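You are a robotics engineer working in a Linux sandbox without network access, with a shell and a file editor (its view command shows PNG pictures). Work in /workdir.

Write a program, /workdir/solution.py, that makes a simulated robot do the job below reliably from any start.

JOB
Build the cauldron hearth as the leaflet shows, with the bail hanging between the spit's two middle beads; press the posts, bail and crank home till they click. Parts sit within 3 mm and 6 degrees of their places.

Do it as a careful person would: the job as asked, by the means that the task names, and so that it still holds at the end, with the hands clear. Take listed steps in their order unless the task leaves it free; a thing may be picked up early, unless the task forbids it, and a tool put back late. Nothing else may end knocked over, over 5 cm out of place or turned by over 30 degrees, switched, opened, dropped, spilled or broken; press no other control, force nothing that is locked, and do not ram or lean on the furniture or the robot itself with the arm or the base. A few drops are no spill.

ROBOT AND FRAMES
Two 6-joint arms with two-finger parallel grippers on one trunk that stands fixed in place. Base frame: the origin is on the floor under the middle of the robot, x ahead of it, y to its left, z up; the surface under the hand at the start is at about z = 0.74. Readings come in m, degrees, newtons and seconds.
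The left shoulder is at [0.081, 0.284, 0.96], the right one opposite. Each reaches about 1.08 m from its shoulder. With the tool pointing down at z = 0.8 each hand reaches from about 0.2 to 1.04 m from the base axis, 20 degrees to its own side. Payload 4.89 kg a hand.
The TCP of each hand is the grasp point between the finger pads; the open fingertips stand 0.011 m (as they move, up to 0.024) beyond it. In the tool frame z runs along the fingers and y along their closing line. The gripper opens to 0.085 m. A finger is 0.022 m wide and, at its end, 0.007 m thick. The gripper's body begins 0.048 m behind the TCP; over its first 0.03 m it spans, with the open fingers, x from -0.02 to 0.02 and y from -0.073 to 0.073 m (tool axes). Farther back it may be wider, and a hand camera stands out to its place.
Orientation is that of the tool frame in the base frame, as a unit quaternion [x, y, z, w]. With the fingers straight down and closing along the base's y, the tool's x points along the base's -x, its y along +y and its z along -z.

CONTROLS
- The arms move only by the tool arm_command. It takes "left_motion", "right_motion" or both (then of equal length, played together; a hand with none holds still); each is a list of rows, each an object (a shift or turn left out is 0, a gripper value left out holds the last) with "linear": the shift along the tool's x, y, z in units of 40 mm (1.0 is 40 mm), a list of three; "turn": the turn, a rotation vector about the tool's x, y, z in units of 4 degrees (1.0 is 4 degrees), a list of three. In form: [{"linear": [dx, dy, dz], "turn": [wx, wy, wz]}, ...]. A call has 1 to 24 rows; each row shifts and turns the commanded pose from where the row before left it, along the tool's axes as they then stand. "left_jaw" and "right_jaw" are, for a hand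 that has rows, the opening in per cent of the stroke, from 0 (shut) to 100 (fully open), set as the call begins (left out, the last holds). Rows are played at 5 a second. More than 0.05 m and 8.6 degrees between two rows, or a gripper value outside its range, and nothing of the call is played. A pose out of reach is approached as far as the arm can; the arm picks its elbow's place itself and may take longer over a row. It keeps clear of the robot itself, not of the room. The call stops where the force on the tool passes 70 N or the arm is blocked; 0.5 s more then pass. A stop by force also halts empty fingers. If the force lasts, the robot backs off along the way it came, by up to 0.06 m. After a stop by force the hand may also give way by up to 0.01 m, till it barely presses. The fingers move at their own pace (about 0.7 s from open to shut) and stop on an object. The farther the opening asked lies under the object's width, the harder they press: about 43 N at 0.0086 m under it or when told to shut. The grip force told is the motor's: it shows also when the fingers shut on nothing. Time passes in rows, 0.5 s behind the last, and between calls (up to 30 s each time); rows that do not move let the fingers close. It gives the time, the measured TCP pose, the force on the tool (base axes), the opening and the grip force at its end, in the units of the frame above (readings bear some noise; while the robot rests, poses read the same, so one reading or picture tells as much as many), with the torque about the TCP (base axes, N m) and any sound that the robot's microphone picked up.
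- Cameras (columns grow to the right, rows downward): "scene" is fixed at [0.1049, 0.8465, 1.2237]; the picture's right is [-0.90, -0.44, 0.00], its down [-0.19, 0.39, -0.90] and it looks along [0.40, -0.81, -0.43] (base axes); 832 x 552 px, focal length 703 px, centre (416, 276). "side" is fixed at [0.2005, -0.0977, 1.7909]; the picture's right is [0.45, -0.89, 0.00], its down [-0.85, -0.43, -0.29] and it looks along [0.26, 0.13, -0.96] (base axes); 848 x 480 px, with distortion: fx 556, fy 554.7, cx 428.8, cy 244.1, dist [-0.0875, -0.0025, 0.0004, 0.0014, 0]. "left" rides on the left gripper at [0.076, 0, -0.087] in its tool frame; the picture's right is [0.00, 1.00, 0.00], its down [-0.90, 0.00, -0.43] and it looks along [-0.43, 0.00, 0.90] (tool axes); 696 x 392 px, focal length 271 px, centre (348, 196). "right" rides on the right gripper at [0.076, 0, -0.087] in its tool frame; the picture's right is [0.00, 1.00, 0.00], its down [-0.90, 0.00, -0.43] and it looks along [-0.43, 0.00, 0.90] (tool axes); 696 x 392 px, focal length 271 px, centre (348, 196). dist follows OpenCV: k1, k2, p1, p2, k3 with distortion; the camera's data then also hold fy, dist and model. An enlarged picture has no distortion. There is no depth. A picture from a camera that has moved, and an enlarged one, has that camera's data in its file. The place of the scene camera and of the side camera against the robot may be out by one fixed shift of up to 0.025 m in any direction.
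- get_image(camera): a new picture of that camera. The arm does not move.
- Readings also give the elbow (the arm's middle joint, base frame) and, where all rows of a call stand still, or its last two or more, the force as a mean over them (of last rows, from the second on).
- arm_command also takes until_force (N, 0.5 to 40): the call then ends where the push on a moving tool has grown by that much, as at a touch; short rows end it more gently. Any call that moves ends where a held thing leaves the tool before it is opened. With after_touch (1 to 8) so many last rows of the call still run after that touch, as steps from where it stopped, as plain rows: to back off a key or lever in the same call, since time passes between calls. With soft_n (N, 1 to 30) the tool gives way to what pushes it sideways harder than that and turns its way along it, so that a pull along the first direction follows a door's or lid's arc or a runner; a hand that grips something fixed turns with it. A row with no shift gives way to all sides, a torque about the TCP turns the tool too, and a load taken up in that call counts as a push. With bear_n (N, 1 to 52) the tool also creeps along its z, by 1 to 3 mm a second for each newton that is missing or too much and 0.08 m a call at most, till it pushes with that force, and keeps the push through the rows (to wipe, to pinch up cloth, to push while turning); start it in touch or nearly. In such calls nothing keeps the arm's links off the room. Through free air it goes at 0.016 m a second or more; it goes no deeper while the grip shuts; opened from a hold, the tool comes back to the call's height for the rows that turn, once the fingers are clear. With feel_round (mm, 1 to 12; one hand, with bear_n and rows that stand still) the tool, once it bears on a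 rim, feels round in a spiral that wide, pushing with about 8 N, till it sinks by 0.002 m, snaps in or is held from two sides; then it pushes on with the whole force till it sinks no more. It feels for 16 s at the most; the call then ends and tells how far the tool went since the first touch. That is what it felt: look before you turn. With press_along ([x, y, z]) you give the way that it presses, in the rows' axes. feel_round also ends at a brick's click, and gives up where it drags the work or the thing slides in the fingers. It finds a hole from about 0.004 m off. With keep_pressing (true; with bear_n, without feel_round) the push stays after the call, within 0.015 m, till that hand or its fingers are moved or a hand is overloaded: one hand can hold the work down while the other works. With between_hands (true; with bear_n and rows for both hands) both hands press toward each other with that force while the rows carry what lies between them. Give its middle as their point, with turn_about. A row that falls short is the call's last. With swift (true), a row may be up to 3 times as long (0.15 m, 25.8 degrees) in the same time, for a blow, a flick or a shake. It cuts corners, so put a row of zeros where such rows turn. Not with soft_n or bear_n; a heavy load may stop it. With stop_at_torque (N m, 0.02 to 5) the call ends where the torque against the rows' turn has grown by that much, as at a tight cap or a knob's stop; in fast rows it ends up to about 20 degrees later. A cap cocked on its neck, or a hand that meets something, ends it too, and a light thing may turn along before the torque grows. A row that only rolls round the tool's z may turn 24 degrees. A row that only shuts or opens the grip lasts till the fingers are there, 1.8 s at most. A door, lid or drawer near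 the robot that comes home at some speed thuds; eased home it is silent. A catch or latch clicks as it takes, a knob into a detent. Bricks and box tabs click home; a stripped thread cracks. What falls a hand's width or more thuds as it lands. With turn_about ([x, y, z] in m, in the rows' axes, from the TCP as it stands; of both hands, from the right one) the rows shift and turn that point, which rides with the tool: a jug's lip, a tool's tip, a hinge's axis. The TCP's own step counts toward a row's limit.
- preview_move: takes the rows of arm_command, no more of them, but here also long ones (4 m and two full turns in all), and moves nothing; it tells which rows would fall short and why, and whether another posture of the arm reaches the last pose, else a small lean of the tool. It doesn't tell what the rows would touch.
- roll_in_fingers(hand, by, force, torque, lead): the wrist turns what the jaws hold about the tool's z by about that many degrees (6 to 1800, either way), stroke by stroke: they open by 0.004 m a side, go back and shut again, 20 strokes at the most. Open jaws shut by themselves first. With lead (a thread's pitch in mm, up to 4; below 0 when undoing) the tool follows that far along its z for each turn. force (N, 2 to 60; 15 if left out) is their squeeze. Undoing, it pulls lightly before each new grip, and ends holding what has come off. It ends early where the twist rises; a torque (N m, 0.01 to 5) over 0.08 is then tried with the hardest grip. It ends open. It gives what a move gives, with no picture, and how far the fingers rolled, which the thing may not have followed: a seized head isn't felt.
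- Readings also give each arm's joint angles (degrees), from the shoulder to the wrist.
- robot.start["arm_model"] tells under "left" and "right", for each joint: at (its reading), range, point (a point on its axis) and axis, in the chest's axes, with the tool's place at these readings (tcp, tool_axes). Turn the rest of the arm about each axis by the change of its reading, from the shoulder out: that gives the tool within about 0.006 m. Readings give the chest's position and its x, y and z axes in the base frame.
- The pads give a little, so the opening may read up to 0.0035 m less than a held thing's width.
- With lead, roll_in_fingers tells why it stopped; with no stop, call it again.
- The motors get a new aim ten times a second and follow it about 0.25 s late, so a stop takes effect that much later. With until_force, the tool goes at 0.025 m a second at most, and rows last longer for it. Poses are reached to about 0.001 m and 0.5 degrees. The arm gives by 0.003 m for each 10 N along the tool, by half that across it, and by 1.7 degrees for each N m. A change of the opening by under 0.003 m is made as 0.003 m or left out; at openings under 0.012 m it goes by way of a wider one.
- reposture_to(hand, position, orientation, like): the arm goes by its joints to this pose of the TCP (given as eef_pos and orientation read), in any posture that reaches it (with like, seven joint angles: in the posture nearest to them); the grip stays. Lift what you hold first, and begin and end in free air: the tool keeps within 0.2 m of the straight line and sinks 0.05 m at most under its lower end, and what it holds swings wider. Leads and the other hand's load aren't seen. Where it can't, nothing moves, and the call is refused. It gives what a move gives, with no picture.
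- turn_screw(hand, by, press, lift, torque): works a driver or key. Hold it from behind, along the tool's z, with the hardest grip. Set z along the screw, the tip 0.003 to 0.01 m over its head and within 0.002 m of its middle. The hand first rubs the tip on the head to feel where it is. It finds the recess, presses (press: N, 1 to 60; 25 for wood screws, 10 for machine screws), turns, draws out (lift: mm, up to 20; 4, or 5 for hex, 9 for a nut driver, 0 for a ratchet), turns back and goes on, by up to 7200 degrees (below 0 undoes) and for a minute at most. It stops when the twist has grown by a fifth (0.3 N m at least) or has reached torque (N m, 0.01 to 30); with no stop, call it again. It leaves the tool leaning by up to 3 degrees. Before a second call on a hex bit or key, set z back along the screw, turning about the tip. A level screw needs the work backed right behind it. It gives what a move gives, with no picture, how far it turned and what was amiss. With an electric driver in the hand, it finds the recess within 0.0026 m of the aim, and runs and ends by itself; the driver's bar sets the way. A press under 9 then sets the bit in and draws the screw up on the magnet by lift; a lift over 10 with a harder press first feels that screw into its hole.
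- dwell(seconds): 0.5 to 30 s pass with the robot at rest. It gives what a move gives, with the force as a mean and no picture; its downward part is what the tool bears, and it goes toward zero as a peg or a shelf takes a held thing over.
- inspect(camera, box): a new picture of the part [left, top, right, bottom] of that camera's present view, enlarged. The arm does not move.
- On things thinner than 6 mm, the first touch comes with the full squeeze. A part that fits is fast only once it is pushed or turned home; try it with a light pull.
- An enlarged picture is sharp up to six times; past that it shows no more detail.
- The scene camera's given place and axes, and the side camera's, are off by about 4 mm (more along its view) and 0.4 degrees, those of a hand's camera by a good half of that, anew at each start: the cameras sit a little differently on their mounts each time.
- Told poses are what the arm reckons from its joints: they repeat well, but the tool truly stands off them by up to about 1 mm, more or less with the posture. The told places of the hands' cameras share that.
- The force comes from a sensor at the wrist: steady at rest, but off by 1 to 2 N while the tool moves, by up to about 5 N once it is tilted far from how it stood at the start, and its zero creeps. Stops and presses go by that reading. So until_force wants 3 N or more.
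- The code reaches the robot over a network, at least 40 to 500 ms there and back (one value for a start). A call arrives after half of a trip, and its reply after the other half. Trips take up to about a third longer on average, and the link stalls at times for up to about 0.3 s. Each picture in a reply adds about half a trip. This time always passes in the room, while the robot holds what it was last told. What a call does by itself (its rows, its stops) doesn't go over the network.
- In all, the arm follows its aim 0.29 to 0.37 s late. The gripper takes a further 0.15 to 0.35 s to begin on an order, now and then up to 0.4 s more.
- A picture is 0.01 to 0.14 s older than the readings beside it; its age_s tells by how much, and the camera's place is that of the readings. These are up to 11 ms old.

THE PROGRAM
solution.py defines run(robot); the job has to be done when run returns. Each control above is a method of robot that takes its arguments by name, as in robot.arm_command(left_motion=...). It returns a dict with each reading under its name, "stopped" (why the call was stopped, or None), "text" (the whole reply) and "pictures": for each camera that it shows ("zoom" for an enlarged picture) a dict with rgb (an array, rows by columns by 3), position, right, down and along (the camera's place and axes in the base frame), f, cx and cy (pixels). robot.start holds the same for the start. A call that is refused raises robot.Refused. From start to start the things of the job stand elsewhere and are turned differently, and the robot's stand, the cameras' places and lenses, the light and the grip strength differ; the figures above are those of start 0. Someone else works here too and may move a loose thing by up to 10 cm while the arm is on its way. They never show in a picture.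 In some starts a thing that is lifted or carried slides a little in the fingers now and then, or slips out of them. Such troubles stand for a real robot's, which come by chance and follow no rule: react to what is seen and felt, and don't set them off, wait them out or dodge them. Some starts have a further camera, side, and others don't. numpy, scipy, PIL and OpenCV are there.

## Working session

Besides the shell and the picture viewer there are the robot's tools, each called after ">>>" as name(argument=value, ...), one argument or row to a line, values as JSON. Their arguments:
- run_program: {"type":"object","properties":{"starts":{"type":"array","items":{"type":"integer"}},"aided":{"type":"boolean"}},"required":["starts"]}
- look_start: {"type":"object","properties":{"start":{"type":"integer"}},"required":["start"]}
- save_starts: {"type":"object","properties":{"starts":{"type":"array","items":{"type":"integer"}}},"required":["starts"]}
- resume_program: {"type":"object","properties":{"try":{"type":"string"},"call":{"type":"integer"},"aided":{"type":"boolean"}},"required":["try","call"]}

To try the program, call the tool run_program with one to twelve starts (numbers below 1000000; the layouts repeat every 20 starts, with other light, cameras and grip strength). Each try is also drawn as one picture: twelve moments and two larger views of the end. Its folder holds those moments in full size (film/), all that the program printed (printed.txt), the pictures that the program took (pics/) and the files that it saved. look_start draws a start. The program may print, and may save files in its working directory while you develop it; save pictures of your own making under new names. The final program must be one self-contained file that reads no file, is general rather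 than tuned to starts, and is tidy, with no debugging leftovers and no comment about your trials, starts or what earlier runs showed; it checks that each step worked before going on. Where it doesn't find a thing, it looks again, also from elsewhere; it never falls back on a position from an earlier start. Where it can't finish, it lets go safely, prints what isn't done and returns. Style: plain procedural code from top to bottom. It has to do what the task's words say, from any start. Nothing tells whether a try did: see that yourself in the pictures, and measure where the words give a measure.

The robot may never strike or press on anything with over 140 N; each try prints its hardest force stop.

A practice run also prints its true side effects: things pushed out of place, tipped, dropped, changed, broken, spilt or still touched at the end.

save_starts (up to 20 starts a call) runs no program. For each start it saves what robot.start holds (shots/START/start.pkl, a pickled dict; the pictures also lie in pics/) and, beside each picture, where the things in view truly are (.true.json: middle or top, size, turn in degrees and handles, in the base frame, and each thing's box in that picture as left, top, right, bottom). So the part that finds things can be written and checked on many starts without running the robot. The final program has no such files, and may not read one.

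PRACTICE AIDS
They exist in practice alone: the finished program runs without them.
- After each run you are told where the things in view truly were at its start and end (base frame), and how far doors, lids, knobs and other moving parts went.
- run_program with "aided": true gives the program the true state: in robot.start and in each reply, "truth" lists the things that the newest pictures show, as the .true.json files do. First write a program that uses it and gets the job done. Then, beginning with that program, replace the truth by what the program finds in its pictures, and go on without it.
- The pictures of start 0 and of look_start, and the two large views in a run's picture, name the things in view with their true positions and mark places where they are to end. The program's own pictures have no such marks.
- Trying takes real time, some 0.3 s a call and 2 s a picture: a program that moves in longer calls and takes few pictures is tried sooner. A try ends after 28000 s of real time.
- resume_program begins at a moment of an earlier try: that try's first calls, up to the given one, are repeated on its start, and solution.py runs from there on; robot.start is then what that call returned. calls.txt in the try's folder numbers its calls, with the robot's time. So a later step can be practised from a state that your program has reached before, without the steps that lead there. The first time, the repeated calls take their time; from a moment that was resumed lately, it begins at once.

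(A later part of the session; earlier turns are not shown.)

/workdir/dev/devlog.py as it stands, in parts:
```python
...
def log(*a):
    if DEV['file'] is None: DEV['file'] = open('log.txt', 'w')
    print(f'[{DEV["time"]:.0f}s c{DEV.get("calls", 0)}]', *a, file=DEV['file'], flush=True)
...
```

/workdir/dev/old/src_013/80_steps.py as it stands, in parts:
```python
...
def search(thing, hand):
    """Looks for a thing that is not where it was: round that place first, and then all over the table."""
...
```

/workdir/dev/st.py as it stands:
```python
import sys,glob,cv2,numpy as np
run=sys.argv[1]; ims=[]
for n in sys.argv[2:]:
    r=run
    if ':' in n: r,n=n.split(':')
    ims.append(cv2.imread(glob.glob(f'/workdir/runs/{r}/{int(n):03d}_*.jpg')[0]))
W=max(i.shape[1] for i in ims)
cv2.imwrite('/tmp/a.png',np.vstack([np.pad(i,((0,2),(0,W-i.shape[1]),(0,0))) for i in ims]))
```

```bash
cd /workdir; sed -n '208,330p' runs/031_start32/log.txt | cut -c1-175 | grep -vE "CHECKPOINT|closed" | awk '!/refit/ || NR<26' | head -64; ls runs/031_start32/*.jpg | xargs -n1 basename | grep -A12 -m1 post | tr '\n' ' '
```

```text
[1130s c586] STEP post
[1140s c593] refit post 0.85 0.6 moved [ 0.25  -0.614 -0.017] tilt 0.1 1 
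[1142s c594] grip post left cost 0.05 tilt 0 [0.69  0.116 0.892] in part [ 0.  0. -1.] 0.006
[1160s c605] measure_ post [0.34 0.21] [0.11 0.15] part [-0.6  0.6 -0.9  0.2  0.8 -1.2] host [-0.6  2.   1.4  0.2 -0.2 -0.3] 0 6
[1160s c605] TROUBLE the base is not where it was ['attempt', 'fit_in', 'insert', 'line_up', 'measure', 'compare']
[1210s c636] refit plug 0.04 0.0 moved [-0.317  2.417  0.015] tilt 0.0 2 
[1210s c636] refit cauldron 0.1 0.09 moved [-0.554  1.596 10.633] tilt 22.3 2 
[1210s c636] refit spit 0.09 0.0 moved [-3.283  1.151  0.06 ] tilt 90.1 1 
[1210s c636] refit post 0.14 0.01 moved [3.767 1.656 0.022] tilt 0.1 1 
[1210s c636] refit bail 0.23 0.08 moved [-0.271  3.283 -0.024] tilt 0.0 1 
[1210s c636] refit big gear 0.18 0.02 moved [-2.701 -5.285 -0.025] tilt 0.0 2 
[1210s c636] refit crank 0.18 0.0 moved [ 6.039 -2.134  0.018] tilt 90.0 2 
[1210s c636] refit little gear 0.23 0.01 moved [ 0.583 -3.282 -1.111] tilt 17.4 2 
[1210s c636] found plug [ 0.441 -0.373  0.746] 5
[1210s c636] found cauldron [ 0.539 -0.251  0.746] 0
[1210s c636] found spit [ 0.432 -0.068  0.752] 90
[1210s c636] found post [ 0.637 -0.234  0.756] 0
[1210s c636] found bail [ 0.625 -0.329  0.746] 1
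[1210s c636] found big gear [ 0.623 -0.4    0.746] 5
[1210s c636] found crank [ 0.382 -0.135  0.75 ] 67
[1210s c636] found little gear [ 0.463 -0.446  0.74 ] 0
[1251s c643] measure_ post [0.44 0.09] [0.92 0.92] part [-0.9 -0.9 -3.4 -0.1  1.5 -0.5] host [-0.5 -0.4 -0.  -0.1 -0.1 -0.1] 0 5
[1251s c643] TROUBLE the post is not to be made out in the fingers ['attempt', 'fit_in', 'insert', 'line_up', 'measure']
[1257s c645] put down post [0.515 0.175 0.759] tilt 0 tool 0
[1265s c650]   let go at [ 0.1  0.5 17.5  0.3 -0.  -0.1] 124.9
[1312s c681] found post [0.529 0.194 0.749] 90
[1357s c688] grip post left cost 8.81 tilt 42 [0.41  0.185 0.769] in part [ 0.     0.743 -0.669] 0.01424
[1375s c697] measure_ post [0.85 0.61] [0.91 0.92] part [ 0.7 -0.5 -0.1  0.  -0.6 -0.9] host [-0.7 -1.1  0.  -0.1 -0.1 -0. ] 0 7
[1380s c700] measure_ post [0.82 0.57] [0.88 0.91] part [ 0.1 -0.2 -0.1 -0.  -0.  -0. ] host [ 0.2  0.  -0.1 -0.1 -0.1  0. ] 0 7
[1390s c703] in [-0.1  0.4  1.5  0.   0.1  0. ] [-0.8  0.7  1.3]
[1392s c704] bear 10 [ 0.2  0.7  1.1 -0.4 -0.  -0.1] [-1.42  1.45  8.01] 
[1394s c705]    SOUND heard: snap ['stopped', 'text', 'time_s', 'heard', 'pictures']
[1394s c705] bear 15 [ 0.4  0.2 -0.2 -0.7 -0.1 -0.3] [-2.79  1.25 13.67] heard: snap
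[1399s c709] sits_ post [0.8  0.73] [0.91 0.91] part [-0.4  0.4  0.4  0.3  0.  -0.3] host [-0.3  0.2  0.1 -0.1 -0.1  0.1] 0 1
[1399s c709] SITS post [-0.   0.2  0.3  0.4  0.1 -0.4]
[1399s c709] STEP post
[1422s c718] grip post right cost 0.03 tilt 0 [ 0.638 -0.235  0.89 ] in part [ 0.  0. -1.] 0.006
[1438s c729] measure_ post [0.83 0.77] [0.67 0.88] part [ 0.  -0.1  1.5  0.  -0.1 -0.9] host [ 1.   0.5 -0.   0.1 -0.1  0.1] 1 5
[1443s c732] measure_ post [0.77 0.73] [0.72 0.85] part [-0.6 -0.  -0.  -0.   0.   0.5] host [-0.2 -0.1 -0.2  0.  -0.2  0. ] 1 5
[1449s c734] in [ 0.2 -0.1  1.4 -0.1 -0.1  0.1] [0.1 0.2 1.2]
[1451s c735] bear 10 [ 0.4 -0.   1.2 -0.1  0.   0.1] [-0.66 -0.03  8.76] 
[1454s c736] bear 15 [ 0.3 -0.   1.1 -0.1 -0.1  0.1] [-1.17 -0.12 13.91] 
[1456s c737] bear 20 [ 0.5  0.2  1.1 -0.1 -0.1  0.1] [-1.47 -0.19 19.08] 
[1461s c741] sits_ post [0.91 0.65] [0.75 0.85] part [ 0.5 -0.1  0.9 -0.  -0.1  0.6] host [ 0.3 -0.2 -0.6 -0.1 -0.1 -0.1] 1 2
[1461s c741] SITS post [0.2 0.1 1.3 0.1 0.1 0.6]
[1478s c747]    SOUND heard: snap ['stopped', 'text', 'time_s', 'heard', 'pictures']
[1478s c747] pressed 30 [ 0.9  0.3 -0.6  0.1 -0.2 -0.1] [-1.96 -0.84 26.34]
[1480s c750] sits_ post [0.88 0.72] [0.7  0.86] part [-0.   0.6 -0.3 -0.   0.   0.6] host [-0.   0.5 -0.6 -0.2 -0.1 -0. ] 1 2
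[1480s c750] SITS post [-0.   0.1  0.2  0.2  0.1  0.6]
[1480s c750] STEP plug
[1523s c758] grip plug right cost 1.5 tilt 0 [ 0.44  -0.375  0.806] in part [ 0.  0. -1.] 0.014
[1536s c766] measure_ plug [0.8  0.69] [0.68 0.69] part [-0.4 -0.5  0.4 -1.2  0.4  2.9] host [-0.1  0.2 -0.3  0.1  0.1 -0.1] 1 12
[1542s c769] measure_ plug [0.82 0.62] [0.7  0.62] part [-0.2 -0.3  0.2  0.2  0.1  0.7] host [ 0.  -0.2 -0.   0.2  0.1 -0.1] 1 12
[1557s c774] in [-0.   1.1 -0.3 -0.1  0.  -0.1] [0.3 0.1 1. ]
[1560s c778] sits_ plug [0.81 0.66] [0.81 0.67] part [ 0.1  1.1 -0.3 -0.3 -0.2 -2.1] host [0.  0.7 0.2 0.1 0.1 0.5] 0 9
[1560s c778] SITS plug [ 0.   0.4 -0.5 -0.3 -0.3 -2.7]
[1560s c778] STEP bail
[1580s c785] grip bail right cost 0.32 tilt 1 [ 0.624 -0.329  0.816] in part [ 0.  0. -1.] 0.0028
[1597s c796] measure_ bail [0.82 0.84] [0.72 0.7 ] part [0.  0.2 1.1 0.5 0.5 0. ] host [ 0.1 -0.  -0.1  0.2  0.1 -0. ] 0 6
[1601s c799] measure_ bail [0.8  0.83] [0.7  0.68] part [ 0.2  0.   0.2 -0.2 -0.2  0. ] host [-0.1  0.   0.1  0.2  0.1  0.3] 1 9
[1608s c801] in [-0.4 -0.2  1.  -0.   0.2 -0.2] [0.2 0.4 2. ]
[1610s c802] bear 10 [ 0.1 -0.2  0.7  0.1 -0.  -0.2] [-0.32  0.21  8.45] 
[1612s c803]    SOUND heard: snap ['stopped', 'text', 'time_s', 'heard', 'pictures']
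[1612s c803] bear 15 [ 0.1 -0.  -0.2  0.1 -0.  -0.2] [-1.24 -0.01 13.54] heard: snap
054_refit_post.jpg 055_measure_post.jpg 056_measure_post.jpg 057_refit_post.jpg 058_measure_post.jpg 059_measure_post.jpg 060_sits_post.jpg 061_refit_post.jpg 062_measure_post.jpg 063_measure_post.jpg 064_sits_post.jpg 065_sits_post.jpg 066_refit_plug.jpg xargs: basename: terminated by signal 13
```

```bash
cd /workdir; python3 dev/st.py 031_start32 55 56 58
```

```text
(no output)
```

View /tmp/a.png

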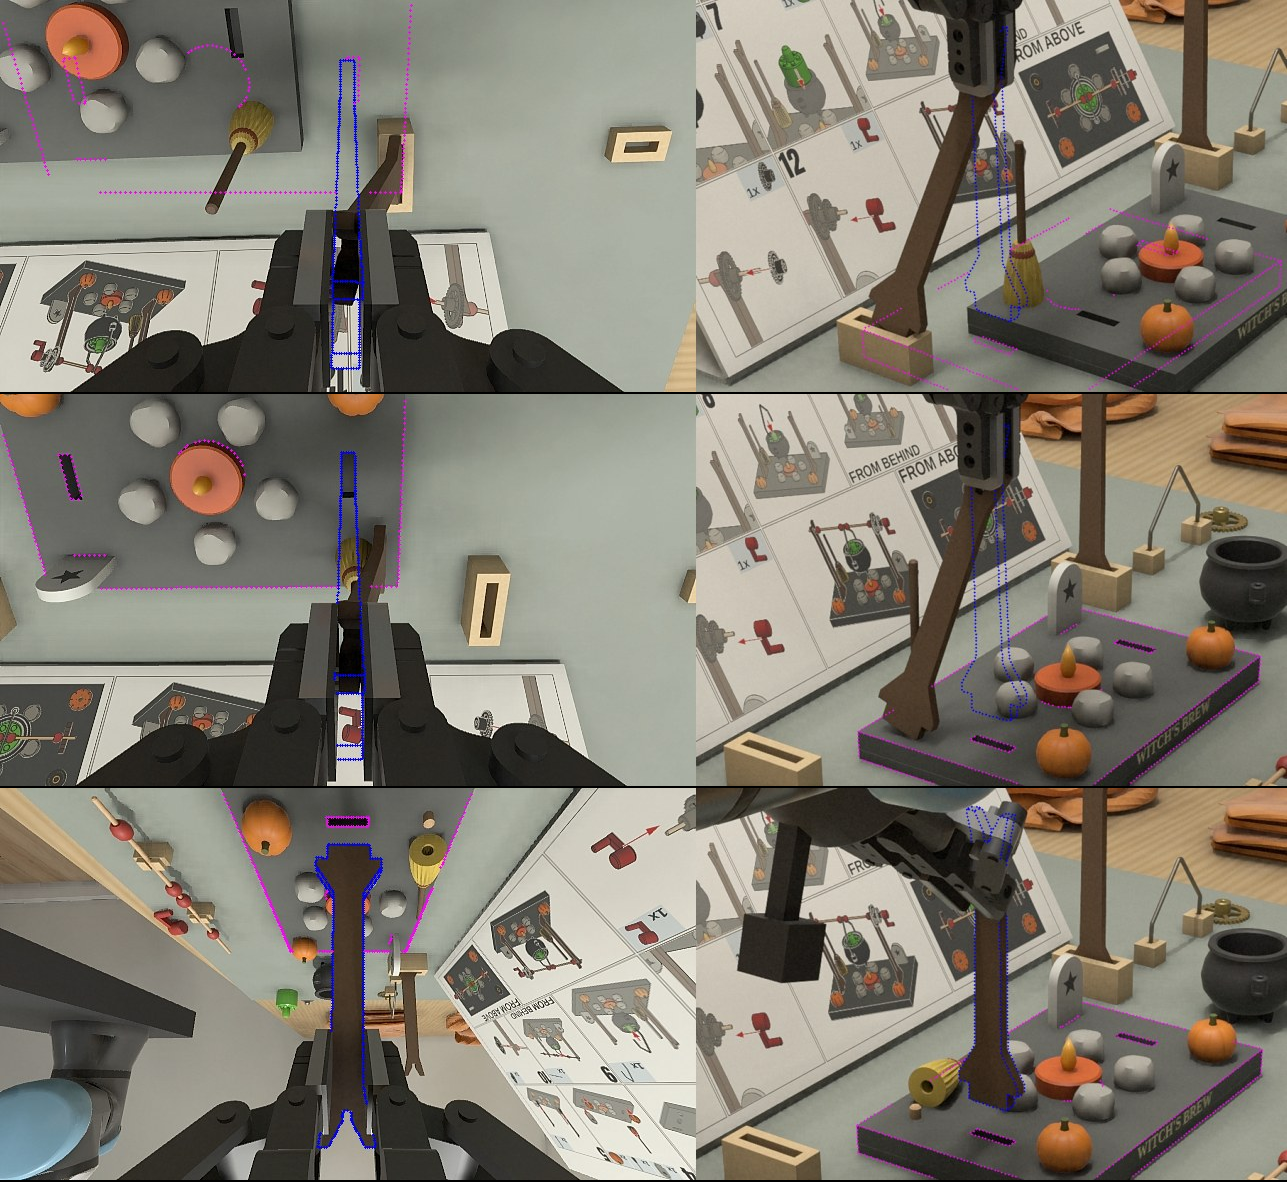

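```bash
cd /workdir; grep -vE "CHECKPOINT|closed|sits_|  push|refit .* 1 $" runs/031_start35/log.txt | sed -n '/STEP broom/,/STEP big/p' | cut -c1-150 | grep -vE "pumpkin|post |plug|bail|bear|leaned|worked" | head -50;  ls runs/031_start35/*.jpg | xargs -n1 basename | tail -52 | tr '\n' ' '
```

```text
[661s c302] STEP broom
[673s c307] grip broom left cost 0.05 tilt 0 [0.588 0.214 0.82 ] in part [ 0.  0. -1.] 0.0048
[689s c315] measure_ broom [0.39 0.51] [0.78 0.94] part [ 0.3  0.7  1.5  0.6 -0.5 -0.1] host [-0.1  0.   0.8 -0.1 -0.   0. ] 0 5
[694s c318] measure_ broom [0.43 0.56] [0.8  0.93] part [-0.1  0.6 -0.1  0.6  0.2  0.6] host [-0.1  0.   0.7 -0.1 -0.  -0. ] 0 5
[703s c322] in [ 0.7  0.   6.4  0.1  0.1 -0.2] [ 0.6 -0.4 -0.5]
[722s c331] SITS broom [-0.3  0.4  1.3 -0.4 -0.3 -2.4]
[762s c351] in [-0.3 -0.1  0.7  0.   0.1  0.2] [ 0.7 -0.4  0.7]
[814s c380] in [ 0.2  0.4  5.5 -0.   0.1 -0.2] [ 0.1 -0.5 -0.2]
[828s c387] STEP post
[872s c410] in [-0.2 -0.4  1.5  0.1 -0.2 -0.3] [ 0.3 -0.1  0.7]
[880s c413]    SOUND heard: snap ['stopped', 'text', 'time_s', 'heard', 'pictures']
[885s c417] STEP post
[944s c447] in [ 0.5  0.3  8.  -0.1 -0.2  0.1] [ 0.   0.6 -0.3]
[982s c461]    SOUND heard: snap ['stopped', 'text', 'time_s', 'heard', 'pictures']
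[982s c461] pressed 30 [ 1.1  0.4 -0.3  0.5 -0.2  0.2] [-2.83 -0.23 26.18]
[1039s c489] in [ 0.7  0.1 -0.5 -0.1  0.1  0.1] [0.1 0.7 0.3]
[1090s c514] in [ 0.1  0.   1.4  0.1 -0.1 -0.1] [1.3 0.2 1.3]
[1095s c516]    SOUND heard: snap ['stopped', 'text', 'time_s', 'heard', 'pictures']
[1099s c520] STEP spit with the cauldron
[1112s c526] refit full cauldron 0.6 0.27 moved [ 0.1   -0.268 -0.016] tilt 0.1 20 
[1144s c527] grip full cauldron right cost 0.43 tilt 0 [ 0.466 -0.187  0.845] in part [ 0.  0. -1.] 0.0028
[1155s c532] put down full cauldron [ 0.487 -0.225  0.745] tilt 0 tool 0
[1162s c534]   let go at [ 0.6 -0.2  0.6  0.   0.   0.2] 74.8
[1189s c545] grip spit left cost 1.21 tilt 15 [ 0.389 -0.116  0.778] in part [-0.966  0.    -0.259] 0.0033
[1216s c557] measure_ spit [0.97 0.89] [0.78 0.68] part [ 0.7 -0.6 -0.7  0.3  0.2 -0.1] host [ 1.3 -0.6 -0.4  0.2  0.1 -0. ] 0 6
[1232s c564] measure_ spit [0.97 0.9 ] [0.71 0.69] part [-0.1  0.1  0.2 -0.4  0.1  0. ] host [ 0.3 -0.  -0.4  0.   0.1  0.1] 1 6
[1246s c571] measure_ spit [0.96 0.88] [0.72 0.69] part [-0.2 -0.  -0.1  0.5 -0.2 -0.1] host [-1.  -0.4 -1.1  0.2  0.3 -0.1] 0 6
[1259s c574]    SOUND heard: thud, thud ['stopped', 'text', 'time_s', 'heard', 'pictures']
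[1259s c574] DROP full cauldron 13 82 at [-0.036 -0.206  0.256] tilt 89
[1263s c577] TROUBLE dropped on purpose ['attempt', 'hang', 'line_up', 'travel']
[1323s c610] refit full cauldron 0.66 0.32 moved [  0.658  -0.301 -24.119] tilt 0.1 20 
[1323s c610] found spit [ 0.535 -0.217  0.775] 71
[1361s c614] refit spit 0.76 0.68 moved [ 0.638  0.747 -1.816] tilt 71.2 2 LEANS
[1367s c616] grip spit right cost 2.07 tilt 4 [ 0.457 -0.179  0.821] in part [-0.966  0.    -0.259] 0.0033
[1383s c626] measure_ spit [0.9  0.85] [0.1  0.08] part [ 0.1  0.3 -0.5 -0.1  0.4 -0.2] host [ 0.8  0.8 -0.   0.2 -0.  -0.2] 0 7
[1383s c626] TROUBLE the full cauldron is not where it was ['attempt', 'hang', 'hook', 'measure', 'compare']
[1449s c658] refit full cauldron 0.03 0.05 moved [-1.279  3.984 -0.005] tilt 0.0 2 
[1449s c658] refit crank 0.39 0.41 moved [-0.711  0.964  0.623] tilt 91.7 50 
[1599s c710] TROUBLE not to be seen: full cauldron ['attempt', 'look_round', 'look_round']
[1633s c713] put down spit [0.37  0.224 0.756] tilt 90 tool 15
[1652s c719]   let go at [-0.  -0.5 12.4 -0.  -0.1 -0.2] 1.2
[1716s c752] refit spit 0.31 0.14 moved [ 1.374 -3.814 -0.002] tilt 90.0 14 
[1716s c752] found full cauldron [0.367 0.235 0.746] 0
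[1716s c752] found spit [0.378 0.235 0.795] 91
[1754s c756] refit spit 0.77 0.58 moved [-0.275  0.115  0.086] tilt 90.1 2 LEANS
[1757s c757] grip spit left cost 1.34 tilt 15 [0.404 0.329 0.812] in part [-0.966  0.    -0.259] 0.0033
[1776s c767] measure_ spit [0.92 0.87] [0.72 0.68] part [-0.1 -0.4 -1.5  0.3  0.6 -0. ] host [-0.5 -0.1 -0.5  0.2  0.   0. ] 1 6
[1786s c771] measure_ spit [0.92 0.89] [0.66 0.68] part [ 0.3  0.2 -0.1 -0.1 -1.   0.1] host [ 0.1  0.2 -0.3  0.2  0.   0. ] 1 6
[1799s c778] measure_ spit [0.92 0.86] [0.7  0.67] part [-0.1  0.1  0.2 -0.2 -0.2 -0. ] host [ 0.6 -0.  -0.   0.2  0.   0.1] 1 6
[1831s c787] measure_ spit [0.87 0.9 ] [0.77 0.61] part [ 0.7 -0.4  0.1 -0.  -0.1  0.1] host [ 0.8  0.3 -0.2 -0.   0.1  0.2] 1 2
051_sits_post.jpg 052_refit_plug.jpg 053_measure_plug.jpg 054_measure_plug.jpg 055_sits_plug.jpg 056_refit_bail.jpg 057_measure_bail.jpg 058_measure_bail.jpg 059_sits_bail.jpg 060_refit_fullcauldron.jpg 061_refit_spit.jpg 062_measure_spit.jpg 063_measure_spit.jpg 064_measure_spit.jpg 065_dropped_spit.jpg 066_refit_spit.jpg 067_measure_spit.jpg 068_refit_spit.jpg 069_measure_spit.jpg 070_measure_spit.jpg 071_measure_spit.jpg 072_measure_spit.jpg 073_measure_spit.jpg 074_sits_fullcauldron.jpg 075_sits_spit.jpg 076_refit_biggear.jpg 077_dropped_biggear.jpg 078_refit_biggear.jpg 079_measure_biggear.jpg 080_measure_biggear.jpg 081_measure_biggear.jpg 082_sits_spit.jpg 083_sits_biggear.jpg 084_refit_littlegear.jpg 085_dropped_littlegear.jpg 086_refit_littlegear.jpg 087_measure_littlegear.jpg 088_measure_littlegear.jpg 089_measure_littlegear.jpg 090_sits_spit.jpg 091_sits_littlegear.jpg 092_sits_spit.jpg 093_sits_littlegear.jpg 094_refit_crank.jpg 095_measure_crank.jpg 096_measure_crank.jpg 097_measure_crank.jpg 098_measure_crank.jpg 099_sits_spit.jpg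 100_sits_crank.jpg 101_sits_spit.jpg 102_sits_crank.jpg 
```

```bash
cd /workdir; cat > /tmp/s.py <<'E'
import glob,re,collections
lifts=collections.Counter(); 
for f in sorted(glob.glob('/workdir/runs/0[123]*_start*/log.txt')):
    L=open(f).read().split('\n'); g=None
    for i,l in enumerate(L):
        m=re.match(r'\[(\d+)s c(\d+)\] grip (.+?) (left|right) ',l)
        if m: g=(int(m[1]),m[3],i); lifts[m[3]]+=1
        m=re.match(r'\[(\d+)s c(\d+)\] closed ([\d.]+) ([\d.]+)',l)
        if m: tc=int(m[1]); sq=m[4]
        if 'TROUBLE' in l and ('left the tool' in l or 'slipped' in l) and g:
            t=int(re.match(r'\[(\d+)',l)[1]); row=re.search(r'row (\d+)',l)
            print(f.split('/')[3], g[1], 'after %ds'%(t-tc), 'row',row and row[1], 'sq',sq, re.sub(r"'|attempt|, sweep",'',l[l.rfind('['):]))
print(lifts)
E
python3 /tmp/s.py
```

```text
Traceback (most recent call last):
  File "/tmp/s.py", line 12, in <module>
    print(f.split('/')[3], g[1], 'after %ds'%(t-tc), 'row',row and row[1], 'sq',sq, re.sub(r"'|attempt|, sweep",'',l[l.rfind('['):]))
                                                ^^
NameError: name 'tc' is not defined. Did you mean: 't'?
```

```bash
cd /workdir; sed -i 's/lifts=collections.Counter(); /lifts=collections.Counter(); tc=0; sq=0/' /tmp/s.py; python3 /tmp/s.py | cut -c1-150
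```

```text
022_start0 pumpkin after 524s row 5 sq 0 ["name"]} hand was stopped: {stopped}\)]
022_start13 little gear after 1014s row 7 sq 0 ["name"]} hand was stopped: {stopped}\)]
022_start14 spit after 995s row 6 sq 0 ["name"]} hand was stopped: {stopped}\)]
022_start14 spit after 1383s row 12 sq 0 ["name"]} hand was stopped: {stopped}\)]
025_start0 headstone after 415s row 11 sq 0 [, fit_in, insert, line_up, travel, sweep]
025_start10 spit after 806s row 7 sq 0 [, hang, take, grip, carry, sweep]
025_start10 big gear after 1022s row 1 sq 0 [, slide_on, start_on, line_up, travel, sweep]
025_start14 spit after 897s row 7 sq 0 [, hang, take, grip, carry, sweep]
030_start17 spit after 1s row 7 sq 37.6 [, hang, take, grip, carry, sweep]
030_start18 crank after 4s row 4 sq 30.4 [, slide_on, start_on, line_up, travel, sweep]
030_start25 spit after 34s row 17 sq 28.9 [, get_clear, set_aside, put_down, travel, sweep]
030_start25 spit after 13s row 16 sq 28.5 [, hang, hook, take, approach, park, travel, sweep]
031_start32 stone after 2s row 7 sq 41.2 [, fit_in, take, grip, carry, sweep]
031_start37 spit after 3s row 11 sq 33.7 [, hang, take, grip, carry, sweep]
031_start38 post after 5s row 11 sq 31.1 [, fit_in, insert, line_up, travel, travel, sweep]
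Counter({'stone': 247, 'post': 104, 'spit': 96, 'pumpkin': 94, 'headstone': 49, 'plug': 49, 'light': 46, 'bail': 45, 'broom': 44, 'big gear': 32, 'cra
```

```bash
cd /workdir; grep -vE "CHECKPOINT|closed|  push|refit .* 1 $" runs/031_start47/log.txt | sed -n '/STEP crank/,$p' | cut -c1-170 | head -24; ls runs/031_start47/*.jpg | xargs -n1 basename | tail -10 | tr '\n' ' '; echo; grep -vE "CHECKPOINT|refit .* 1 $" runs/031_start33/log.txt | sed -n '/STEP headstone/,/STEP broom/p' | cut -c1-170;  ls runs/031_start33/*headstone.jpg | xargs -n1 basename | tr '\n' ' '
```

```text
[1429s c743] STEP crank
[1444s c748] grip crank right cost 2.84 tilt 0 [ 0.443 -0.398  0.771] in part [ 0.174 -0.985 -0.   ] 0.030600000000000002
[1463s c756] DROP crank 28 54 at [ 0.041 -0.223  0.059] tilt 72
[1468s c759] TROUBLE dropped on purpose ['attempt', 'slide_on', 'start_on', 'line_up', 'travel']
[1524s c795] refit crank 0.17 0.0 moved [ 2.62  -5.268 -0.012] tilt 90.0 2 
[1524s c795] found crank [ 0.47  -0.247  0.754] 93
[1540s c800] grip crank right cost 3.15 tilt 3 [ 0.455 -0.247  0.772] in part [ 0.174  0.985 -0.   ] 0.030600000000000002
[1554s c808] measure_ crank [0.74 0.74] [0.4  0.39] part [-0.3  0.6  0.2 -0.2 -1.1  0.3] host [0.4 1.  0.  0.  0.1 0. ] 0 9
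[1554s c808] TROUBLE the base is not where it was ['attempt', 'slide_on', 'start_on', 'line_up', 'measure', 'compare']
[1624s c846] measure_ crank [0.76 0.72] [0.4  0.36] part [-0.5  0.4 -0.3  0.4 -1.7  0.6] host [ 0.5  1.3 -0.5  0.1  0.1  0.1] 1 9
[1624s c846] TROUBLE the base is not where it was ['attempt', 'slide_on', 'start_on', 'line_up', 'measure', 'compare']
[1636s c850] put down crank [ 0.304 -0.212  0.758] tilt 90 tool 1
[1642s c852]   let go at [ 0.3 -0.3 -3.4  0.2  0.  -0.1] 7.3
[1706s c890] refit crank 0.7 0.54 moved [ 0.582  0.307 -0.004] tilt 92.6 2 
[1708s c891] grip crank right cost 3.15 tilt 3 [ 0.293 -0.223  0.772] in part [ 0.174  0.985 -0.   ] 0.030600000000000002
[1721s c899] measure_ crank [0.77 0.75] [0.44 0.39] part [-0.2  0.4  0.2  0.3 -0.8  0.2] host [0.5 1.  0.1 0.  0.1 0.1] 0 9
[1721s c899] TROUBLE the base is not where it was ['attempt', 'slide_on', 'start_on', 'line_up', 'measure', 'compare']
[1721s c899] FAILED crank the base is not where it was
[1733s c903] put down crank [ 0.304 -0.212  0.758] tilt 90 tool 1
[1739s c905]   let go at [ 0.3  0.1 -3.4  0.1  0.4 -0.3] 7.2
080_measure_littlegear.jpg 081_sits_spit.jpg 082_sits_littlegear.jpg 083_refit_crank.jpg 084_dropped_crank.jpg 085_refit_crank.jpg 086_measure_crank.jpg 087_measure_crank.jpg 088_refit_crank.jpg 089_measure_crank.jpg 
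[430s c221] STEP headstone
[443s c228] grip headstone left cost 0.32 tilt 0 [0.505 0.282 0.793] in part [ 0.  0. -1.] 0.006
[450s c232] closed 0.0059 34.0 [ 0.43 -0.84  0.44] [-0.103 -0.115 -0.142]
[460s c237] measure_ headstone [0.92 0.84] [0.9  0.94] part [ 0.1 -0.  -0.5  0.3  0.2 -0.2] host [ 0.3  0.5 -0.1 -0.  -0.   0. ] 0 1
[462s c240] measure_ headstone [0.94] [0.91 0.93] part [-0.   0.1  2.  -2.1 -0.3  0.9] host [-0.3 -0.2  0.2 -0.  -0.   0. ] 0 1
[467s c245] measure_ headstone [0.89] [0.9  0.94] part [ 0.   0.5  0.2 -0.9  0.1  0. ] host [ 0.1  0.3 -0.2 -0.  -0.  -0. ] 0 1
[472s c247] in [ 0.1  0.1  2.5 -0.  -0.3  0.5] [ 0.2 -0.3  1. ]
[474s c248] bear 10 [ 0.3 -0.   2.5  0.1 -0.2  0.1] [-1.24  2.99  9.5 ] 
[477s c249] bear 15 [ 0.4 -0.   2.4 -0.2 -0.2  0. ] [-2.44  4.17 14.77] 
[479s c250] bear 20 [ 0.5 -0.   2.3 -0.3 -0.2  0.1] [-3.51  4.05 19.31] 
[483s c254] sits_ headstone [0.94] [0.89 0.95] part [ 0.6  0.   2.5 -1.9 -0.  -0.4] host [ 0.4 -0.5 -0.1 -0.   0.  -0. ] 0 1
[483s c254] SITS headstone [ 0.2  0.6  2.5 -1.9 -0.  -0.4]
[497s c258] pressed 30 [ 2.7 -0.6 -0.9  0.2 -0.5 -0.1] [-0.04  4.68 26.8 ]
[499s c261] sits_ headstone [0.96] [0.9  0.95] part [-0.3  0.6  2.9 -1.9 -0.  -0.4] host [-0.3 -0.   0.1 -0.  -0.  -0. ] 0 1
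[499s c261] SITS headstone [ 0.   0.6  2.8 -1.9 -0.  -0.3]
[514s c265] pressed 50 [ 2.8 -0.6 -0.9 -0.2 -0.9 -0.1] [-2.59  6.13 44.44]
[516s c268] sits_ headstone [0.96] [0.91 0.95] part [ 0.5  0.2  2.9 -2.6 -0.1 -0.1] host [ 0.4 -0.4 -0.1 -0.   0.  -0. ] 0 1
[516s c268] SITS headstone [ 0.2  0.7  2.9 -2.6 -0.1 -0.1]
[531s c272] pressed 50 [ 3.3 -0.6 -1.  -0.2 -0.6  0.2] [-3.17  8.37 44.59]
[533s c275] sits_ headstone [0.96] [0.91 0.94] part [-0.1  0.2  3.6 -2.1 -0.4 -0.5] host [-0.  -0.7  0.1 -0.  -0.  -0. ] 0 1
[533s c275] SITS headstone [-0.   0.9  3.5 -2.  -0.4 -0.5]
[533s c275] TROUBLE the headstone does not sit in its place ['attempt', 'fit_in']
[591s c311] refit pumpkin 0.7 0.53 moved [ 0.084 -0.397 -0.009] tilt 0.1 2 
[591s c311] refit plug 0.6 0.55 moved [0.159 0.155 0.001] tilt 0.3 28 
[591s c311] refit crank 0.65 0.46 moved [-0.098 -0.034 -0.083] tilt 86.9 50 
[591s c311] refit headstone 0.6 0.5 moved [ 0.972 -0.355  0.186] tilt 1.9 20 LEANS
[635s c319] refit headstone 0.68 0.6 moved [-0.424  0.819  0.881] tilt 0.7 2 LEANS
[641s c323] grip headstone right cost 0.56 tilt 1 [ 0.479 -0.081  0.801] in part [ 0.  0. -1.] 0.006
[648s c327] closed 0.0059 34.0 [-0.49  0.27 -0.25] [-0.085  0.326  0.52 ]
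[652s c331] measure_ headstone [0.97 0.62] [0.92 0.95] part [ 0.1 -0.7 -0.9 -0.3  0.3 -0.5] host [ 0.2  0.5  0.5 -0.  -0.   0.1] 0 4
[655s c334] measure_ headstone [0.95] [0.93 0.95] part [ 0.   0.   0.3 -0.7  0.1 -0.1] host [ 0.  -0.2  0.3 -0.   0.   0. ] 0 1
[659s c336] in [-0.4  0.8  9.5 -0.1  0.1 -0.3] [-0.4  0.1  0.4]
[662s c338]   leaned [ 1.7 -2.3  9.2  3.1  2.9  0.3]
[667s c339] worked [ 0.1  0.2  6.3 -0.2  0.2 -0.5] [-0.3 -0.5 -0.5] 
[669s c340] bear 10 [ 0.4  0.4  0.4 -0.4  0.1 -0.5] [-2.5  -1.07  7.37] 
[673s c344] sits_ headstone [0.96 0.99] [0.92 0.95] part [ 0.4  1.   3.3 -2.5  0.2 -0.2] host [ 0.4 -0.   0.2 -0.   0.  -0. ] 0 1
[673s c344] SITS headstone [ 0.1  1.   3.  -2.5  0.2 -0.2]
[688s c349] pressed 30 [ 2.9 -0.3 -1.1  0.2 -0.5  0.2] [-1.78 -4.15 26.93]
[690s c352] sits_ headstone [0.96 0.99] [0.93 0.96] part [-0.1  1.   2.7 -1.7  0.3 -0.2] host [-0.1  0.2  0.5 -0.   0.   0. ] 0 1
[690s c352] SITS headstone [-0.   0.8  2.2 -1.6  0.2 -0.3]
[707s c357] pressed 50 [ 2.9  0.5 -1.1  0.  -0.5 -0.2] [-5.94 -5.38 44.6 ]
[709s c360] sits_ headstone [0.84 0.99] [0.93 0.95] part [ 0.2  1.3  0.8 -3.5  0.1 -0.1] host [ 0.2  0.2  0.3 -0.   0.   0.1] 0 1
[709s c360] SITS headstone [-0.1  1.1  0.5 -3.4  0.1 -0.2]
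[709s c360] STEP broom
025_refit_headstone.jpg 026_measure_headstone.jpg 027_measure_headstone.jpg 028_measure_headstone.jpg 029_sits_headstone.jpg 030_sits_headstone.jpg 031_sits_headstone.jpg 032_sits_headstone.jpg 033_refit_headstone.jpg 034_measure_headstone.jpg 035_measure_headstone.jpg 036_sits_headstone.jpg 037_sits_headstone.jpg 038_sits_headstone.jpg 
```

```bash
cd /workdir; python3 dev/st.py 031_start47 86 031_start33:29 031_start33:32 031_start33:38
```

```text
(no output)
```

View /tmp/a.png

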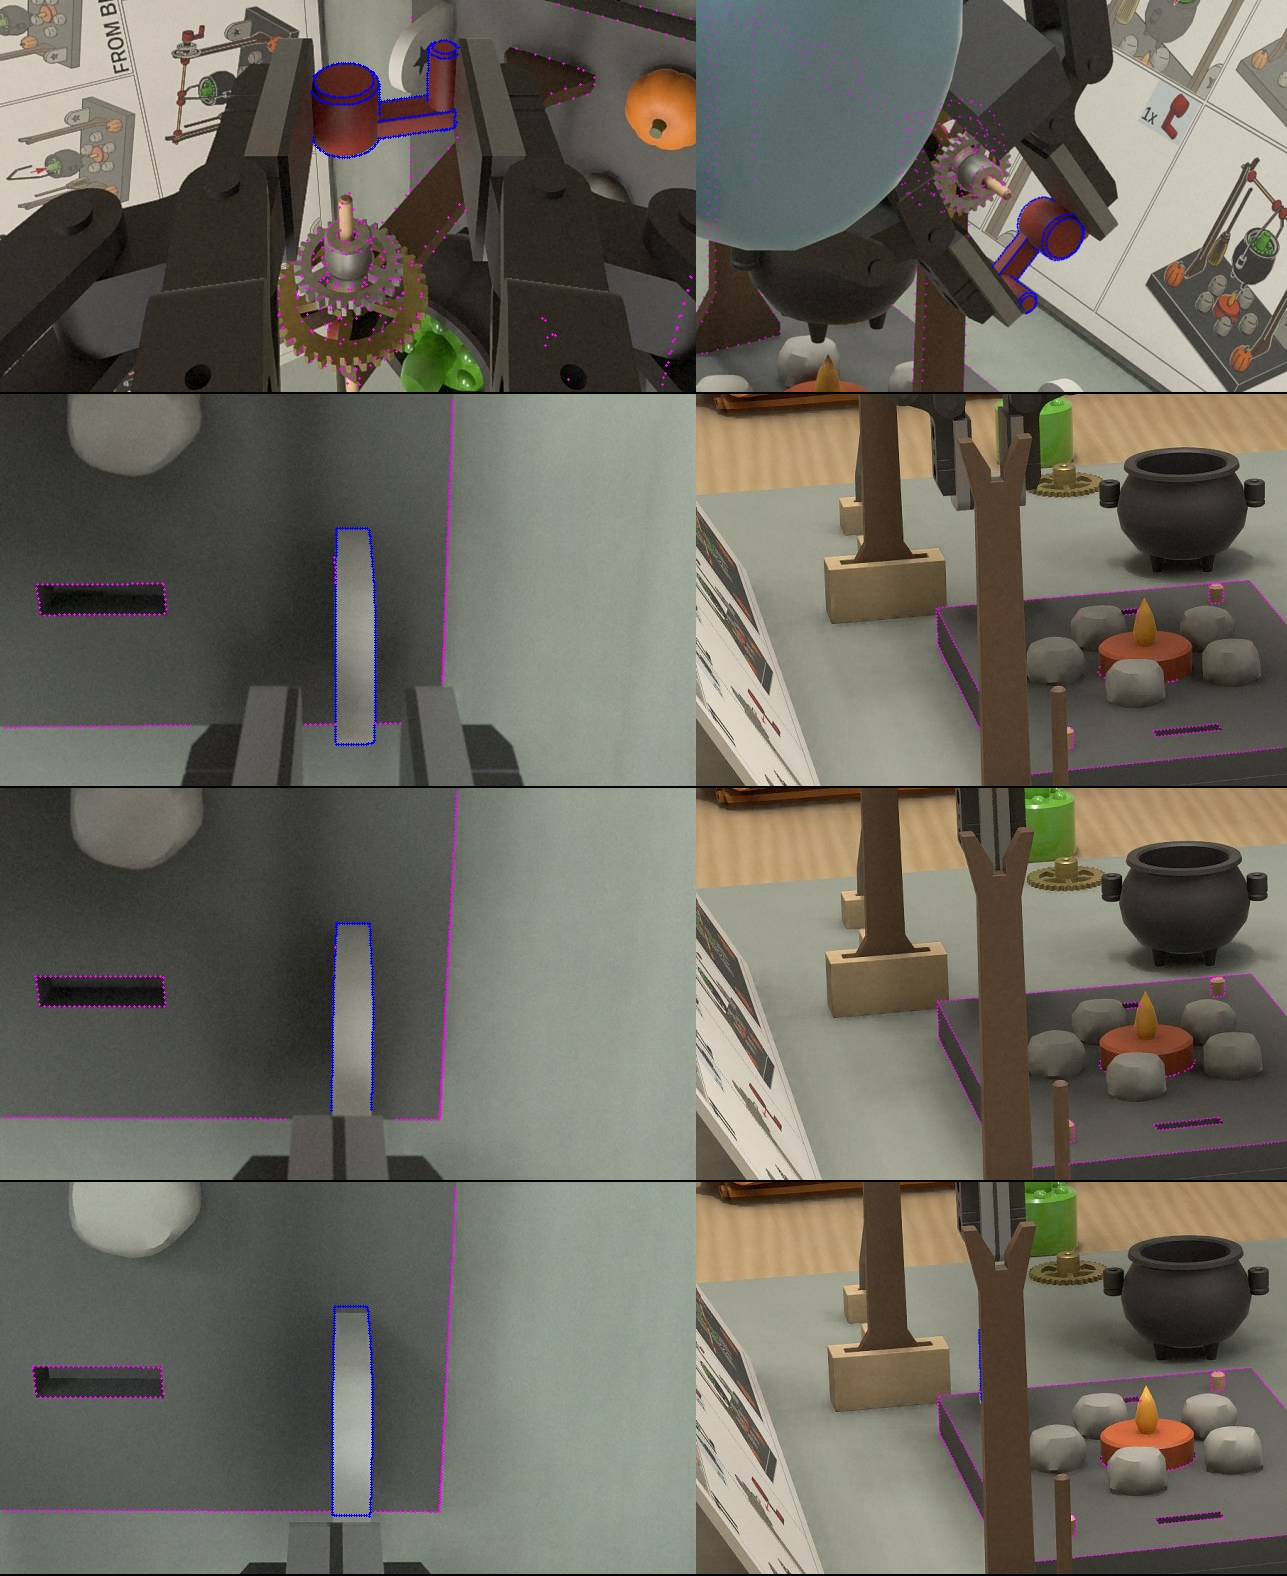

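```bash
cd /workdir; cat > /tmp/s.py <<'E'
import glob,re,collections, numpy as np
n=0
for f in sorted(glob.glob('/workdir/runs/0[23]*_start*/log.txt')):
    if int(f.split('/')[3][:3])<25: continue
    k=0
    for l in open(f):
        if re.search(r'\] grip ',l): k=0
        m=re.search(r'measure_ (.+?) (\[.*?\]) (\[.*?\]) part \[(.*?)\]',l)
        if m:
            v=np.array(m[4].split(),float); k+=1; n+=k==1
            if abs(v[2])>3.5 and v[2]<0 or abs(v[3:5]).max()>5: print(f.split('/')[3],m[1],'k',k,m[2],v)
print(n)
E
python3 /tmp/s.py | cut -c1-120
```

```text
025_start0 light k 1 [0.77 0.82] [  0.5  -2.   -0.9 -10.4  -1.1  -0.4]
025_start11 headstone k 1 [0.9  0.87] [  0.3   3.2 -10.3   9.5   0.6   0.3]
025_start11 spit k 1 [0.95 0.95] [ 0.2  0.4 -4.   2.2 -0.2  0.1]
025_start11 spit k 2 [0.88 0.92] [ 0.3 -0.  -3.6  2.5  0.1 -0. ]
030_start20 light k 1 [0.75 0.87] [  0.3  -1.6  -0.7 -11.2  -1.3   1.8]
030_start21 post k 1 [0.85 0.8 ] [  0.9  -0.5 -21.3  -0.3  -1.4   0.4]
031_start30 headstone k 1 [0.95 0.82] [ -0.2  -0.  -12.   -0.1   0.6  -0.1]
031_start32 headstone k 1 [0.94 0.78] [-0.4 -1.  -6.7 -1.9 -0.2 -0.1]
031_start32 spit k 1 [0.69 0.28] [-1.2 -1.8  5.8  1.6 -5.1 -0.2]
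031_start32 spit k 2 [0.9  0.89] [-1.1 -0.4 -0.8 -4.5  6.3  0.5]
530
```

```bash
cd /workdir; python3 - <<'E'
import glob,cv2,numpy as np
ims=[]
for s in (28,29,30,31,32,35,37,38):
    fs=sorted(glob.glob(f'runs/031_start{s}/*dropped_spit.jpg')); im=cv2.imread(fs[-1] if s==31 else fs[0]) if fs else None
    if im is None: continue
    cv2.putText(im,str(s),(5,25),0,0.9,(0,0,255),2); ims.append(im)
ims+= [np.zeros_like(ims[0])]*(len(ims)%2)
cv2.imwrite('/tmp/a.png',np.vstack([np.hstack(ims[i:i+2]) for i in range(0,len(ims),2)]))
E
for s in 28 29 31 37 38; do echo == $s; grep -vE "CHECKPOINT|closed|  push|refit .* 1 $" runs/031_start$s/log.txt | sed -n '/DROP full/,$p' | grep -E "cauldron|spit" | cut -c1-130 | head -9; done
```

```text
== 28
[1068s c519] DROP full cauldron 16 22 at [-0.03  -0.009  0.156] tilt 90
[1134s c558] refit full cauldron 0.02 0.01 moved [ -0.607   5.465 -25.669] tilt 0.0 2 
[1134s c558] found spit [ 0.408 -0.01   0.752] 90
[1279s c610] TROUBLE not to be seen: full cauldron ['attempt', 'look_round', 'look_round']
[1501s c692] TROUBLE not to be seen: full cauldron ['attempt', 'look_round', 'look_round']
[1578s c722] refit spit 0.7 0.57 moved [ 0.129  0.092 -0.012] tilt 90.0 2 
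[1722s c774] TROUBLE not to be seen: full cauldron ['attempt', 'look_round', 'look_round']
[1722s c774] FAILED spit with the cauldron not to be seen: full cauldron
== 29
[876s c505] DROP full cauldron 9 26 at [-0.11  -0.078  0.128] tilt 90
[931s c544] refit full cauldron 0.08 0.02 moved [ 14.541   6.344 -25.489] tilt 0.0 2 
[931s c544] found spit [ 0.403 -0.064  0.777] 107
[995s c570] found full cauldron [ 0.367 -0.041  0.747] 0
[1036s c577] refit spit 0.81 0.62 moved [-0.323  0.691 -0.533] tilt 105.7 2 LEANS
[1043s c581] grip spit right cost 7.73 tilt 10 [ 0.427 -0.153  0.773] in part [-0.995  0.     0.105] 0.0033
[1058s c591] measure_ spit [0.73 0.85] [0.1  0.15] part [ 0.   1.2 -2.   0.1 -0.   0.1] host [ 1.7 -3.6  1.5  0.3 -0.2 -1.3] 2 10
[1058s c591] TROUBLE the full cauldron is not where it was ['attempt', 'hang', 'hook', 'measure', 'compare']
[1113s c625] refit full cauldron 0.05 0.04 moved [ 2.627  0.181 -0.556] tilt 0.0 2 
== 31
[2483s c1281] DROP full cauldron 15 30 at [-0.12  -0.049  0.137] tilt 90
[2537s c1319] refit full cauldron 0.02 0.01 moved [  0.751  -0.716 -24.068] tilt 0.0 2 
[2537s c1319] refit spit 0.1 0.0 moved [1.186 1.074 0.01 ] tilt 90.0 2 
[2537s c1319] found spit [ 0.432 -0.185  0.756] 93
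[2667s c1371] TROUBLE not to be seen: full cauldron ['attempt', 'look_round', 'look_round']
[2736s c1401] refit spit 0.61 0.44 moved [ 0.198  0.251 -1.081] tilt 92.6 14 
[2866s c1453] TROUBLE not to be seen: full cauldron ['attempt', 'look_round', 'look_round']
[2866s c1453] FAILED spit with the cauldron not to be seen: full cauldron
== 37
[895s c506] DROP full cauldron 16 22 at [-0.031 -0.018  0.155] tilt 90
[952s c546] refit full cauldron 0.02 0.02 moved [  1.607   1.23  -25.047] tilt 0.0 2 
[952s c546] found spit [0.428 0.056 0.752] 90
[1082s c598] TROUBLE not to be seen: full cauldron ['attempt', 'look_round', 'look_round']
[1152s c628] refit spit 0.53 0.4 moved [0.    0.011 0.008] tilt 90.3 14 
[1282s c680] found full cauldron [0.494 0.005 0.779] 103
[1324s c687] refit spit 0.73 0.69 moved [ 0.991 -0.992  9.356] tilt 97.6 2 LEANS
[1336s c691] grip spit right cost 9.01 tilt 2 [ 0.432 -0.038  0.772] in part [-0.995  0.     0.105] 0.0033
[1395s c729] refit full cauldron 0.27 0.64 moved [ 8.814 16.509  1.523] tilt 100.7 20 
== 38
[1140s c584] DROP full cauldron 33 37 at [-0.014  0.008  0.161] tilt 90
[1200s c623] refit full cauldron 0.04 0.02 moved [ -0.656  -0.98  -24.499] tilt 0.0 2 
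[1200s c623] found spit [ 0.633 -0.056  0.791] 108
[1337s c675] TROUBLE not to be seen: full cauldron ['attempt', 'look_round', 'look_round']
[1411s c705] refit spit 0.61 0.76 moved [-0.09  -0.107  0.083] tilt 107.7 14 LEANS
[1548s c757] TROUBLE not to be seen: full cauldron ['attempt', 'look_round', 'look_round']
[1621s c787] refit spit 0.59 0.75 moved [0.096 0.029 0.   ] tilt 107.4 14 LEANS
[1759s c839] TROUBLE not to be seen: full cauldron ['attempt', 'look_round', 'look_round']
[1759s c839] FAILED spit with the cauldron not to be seen: full cauldron
```

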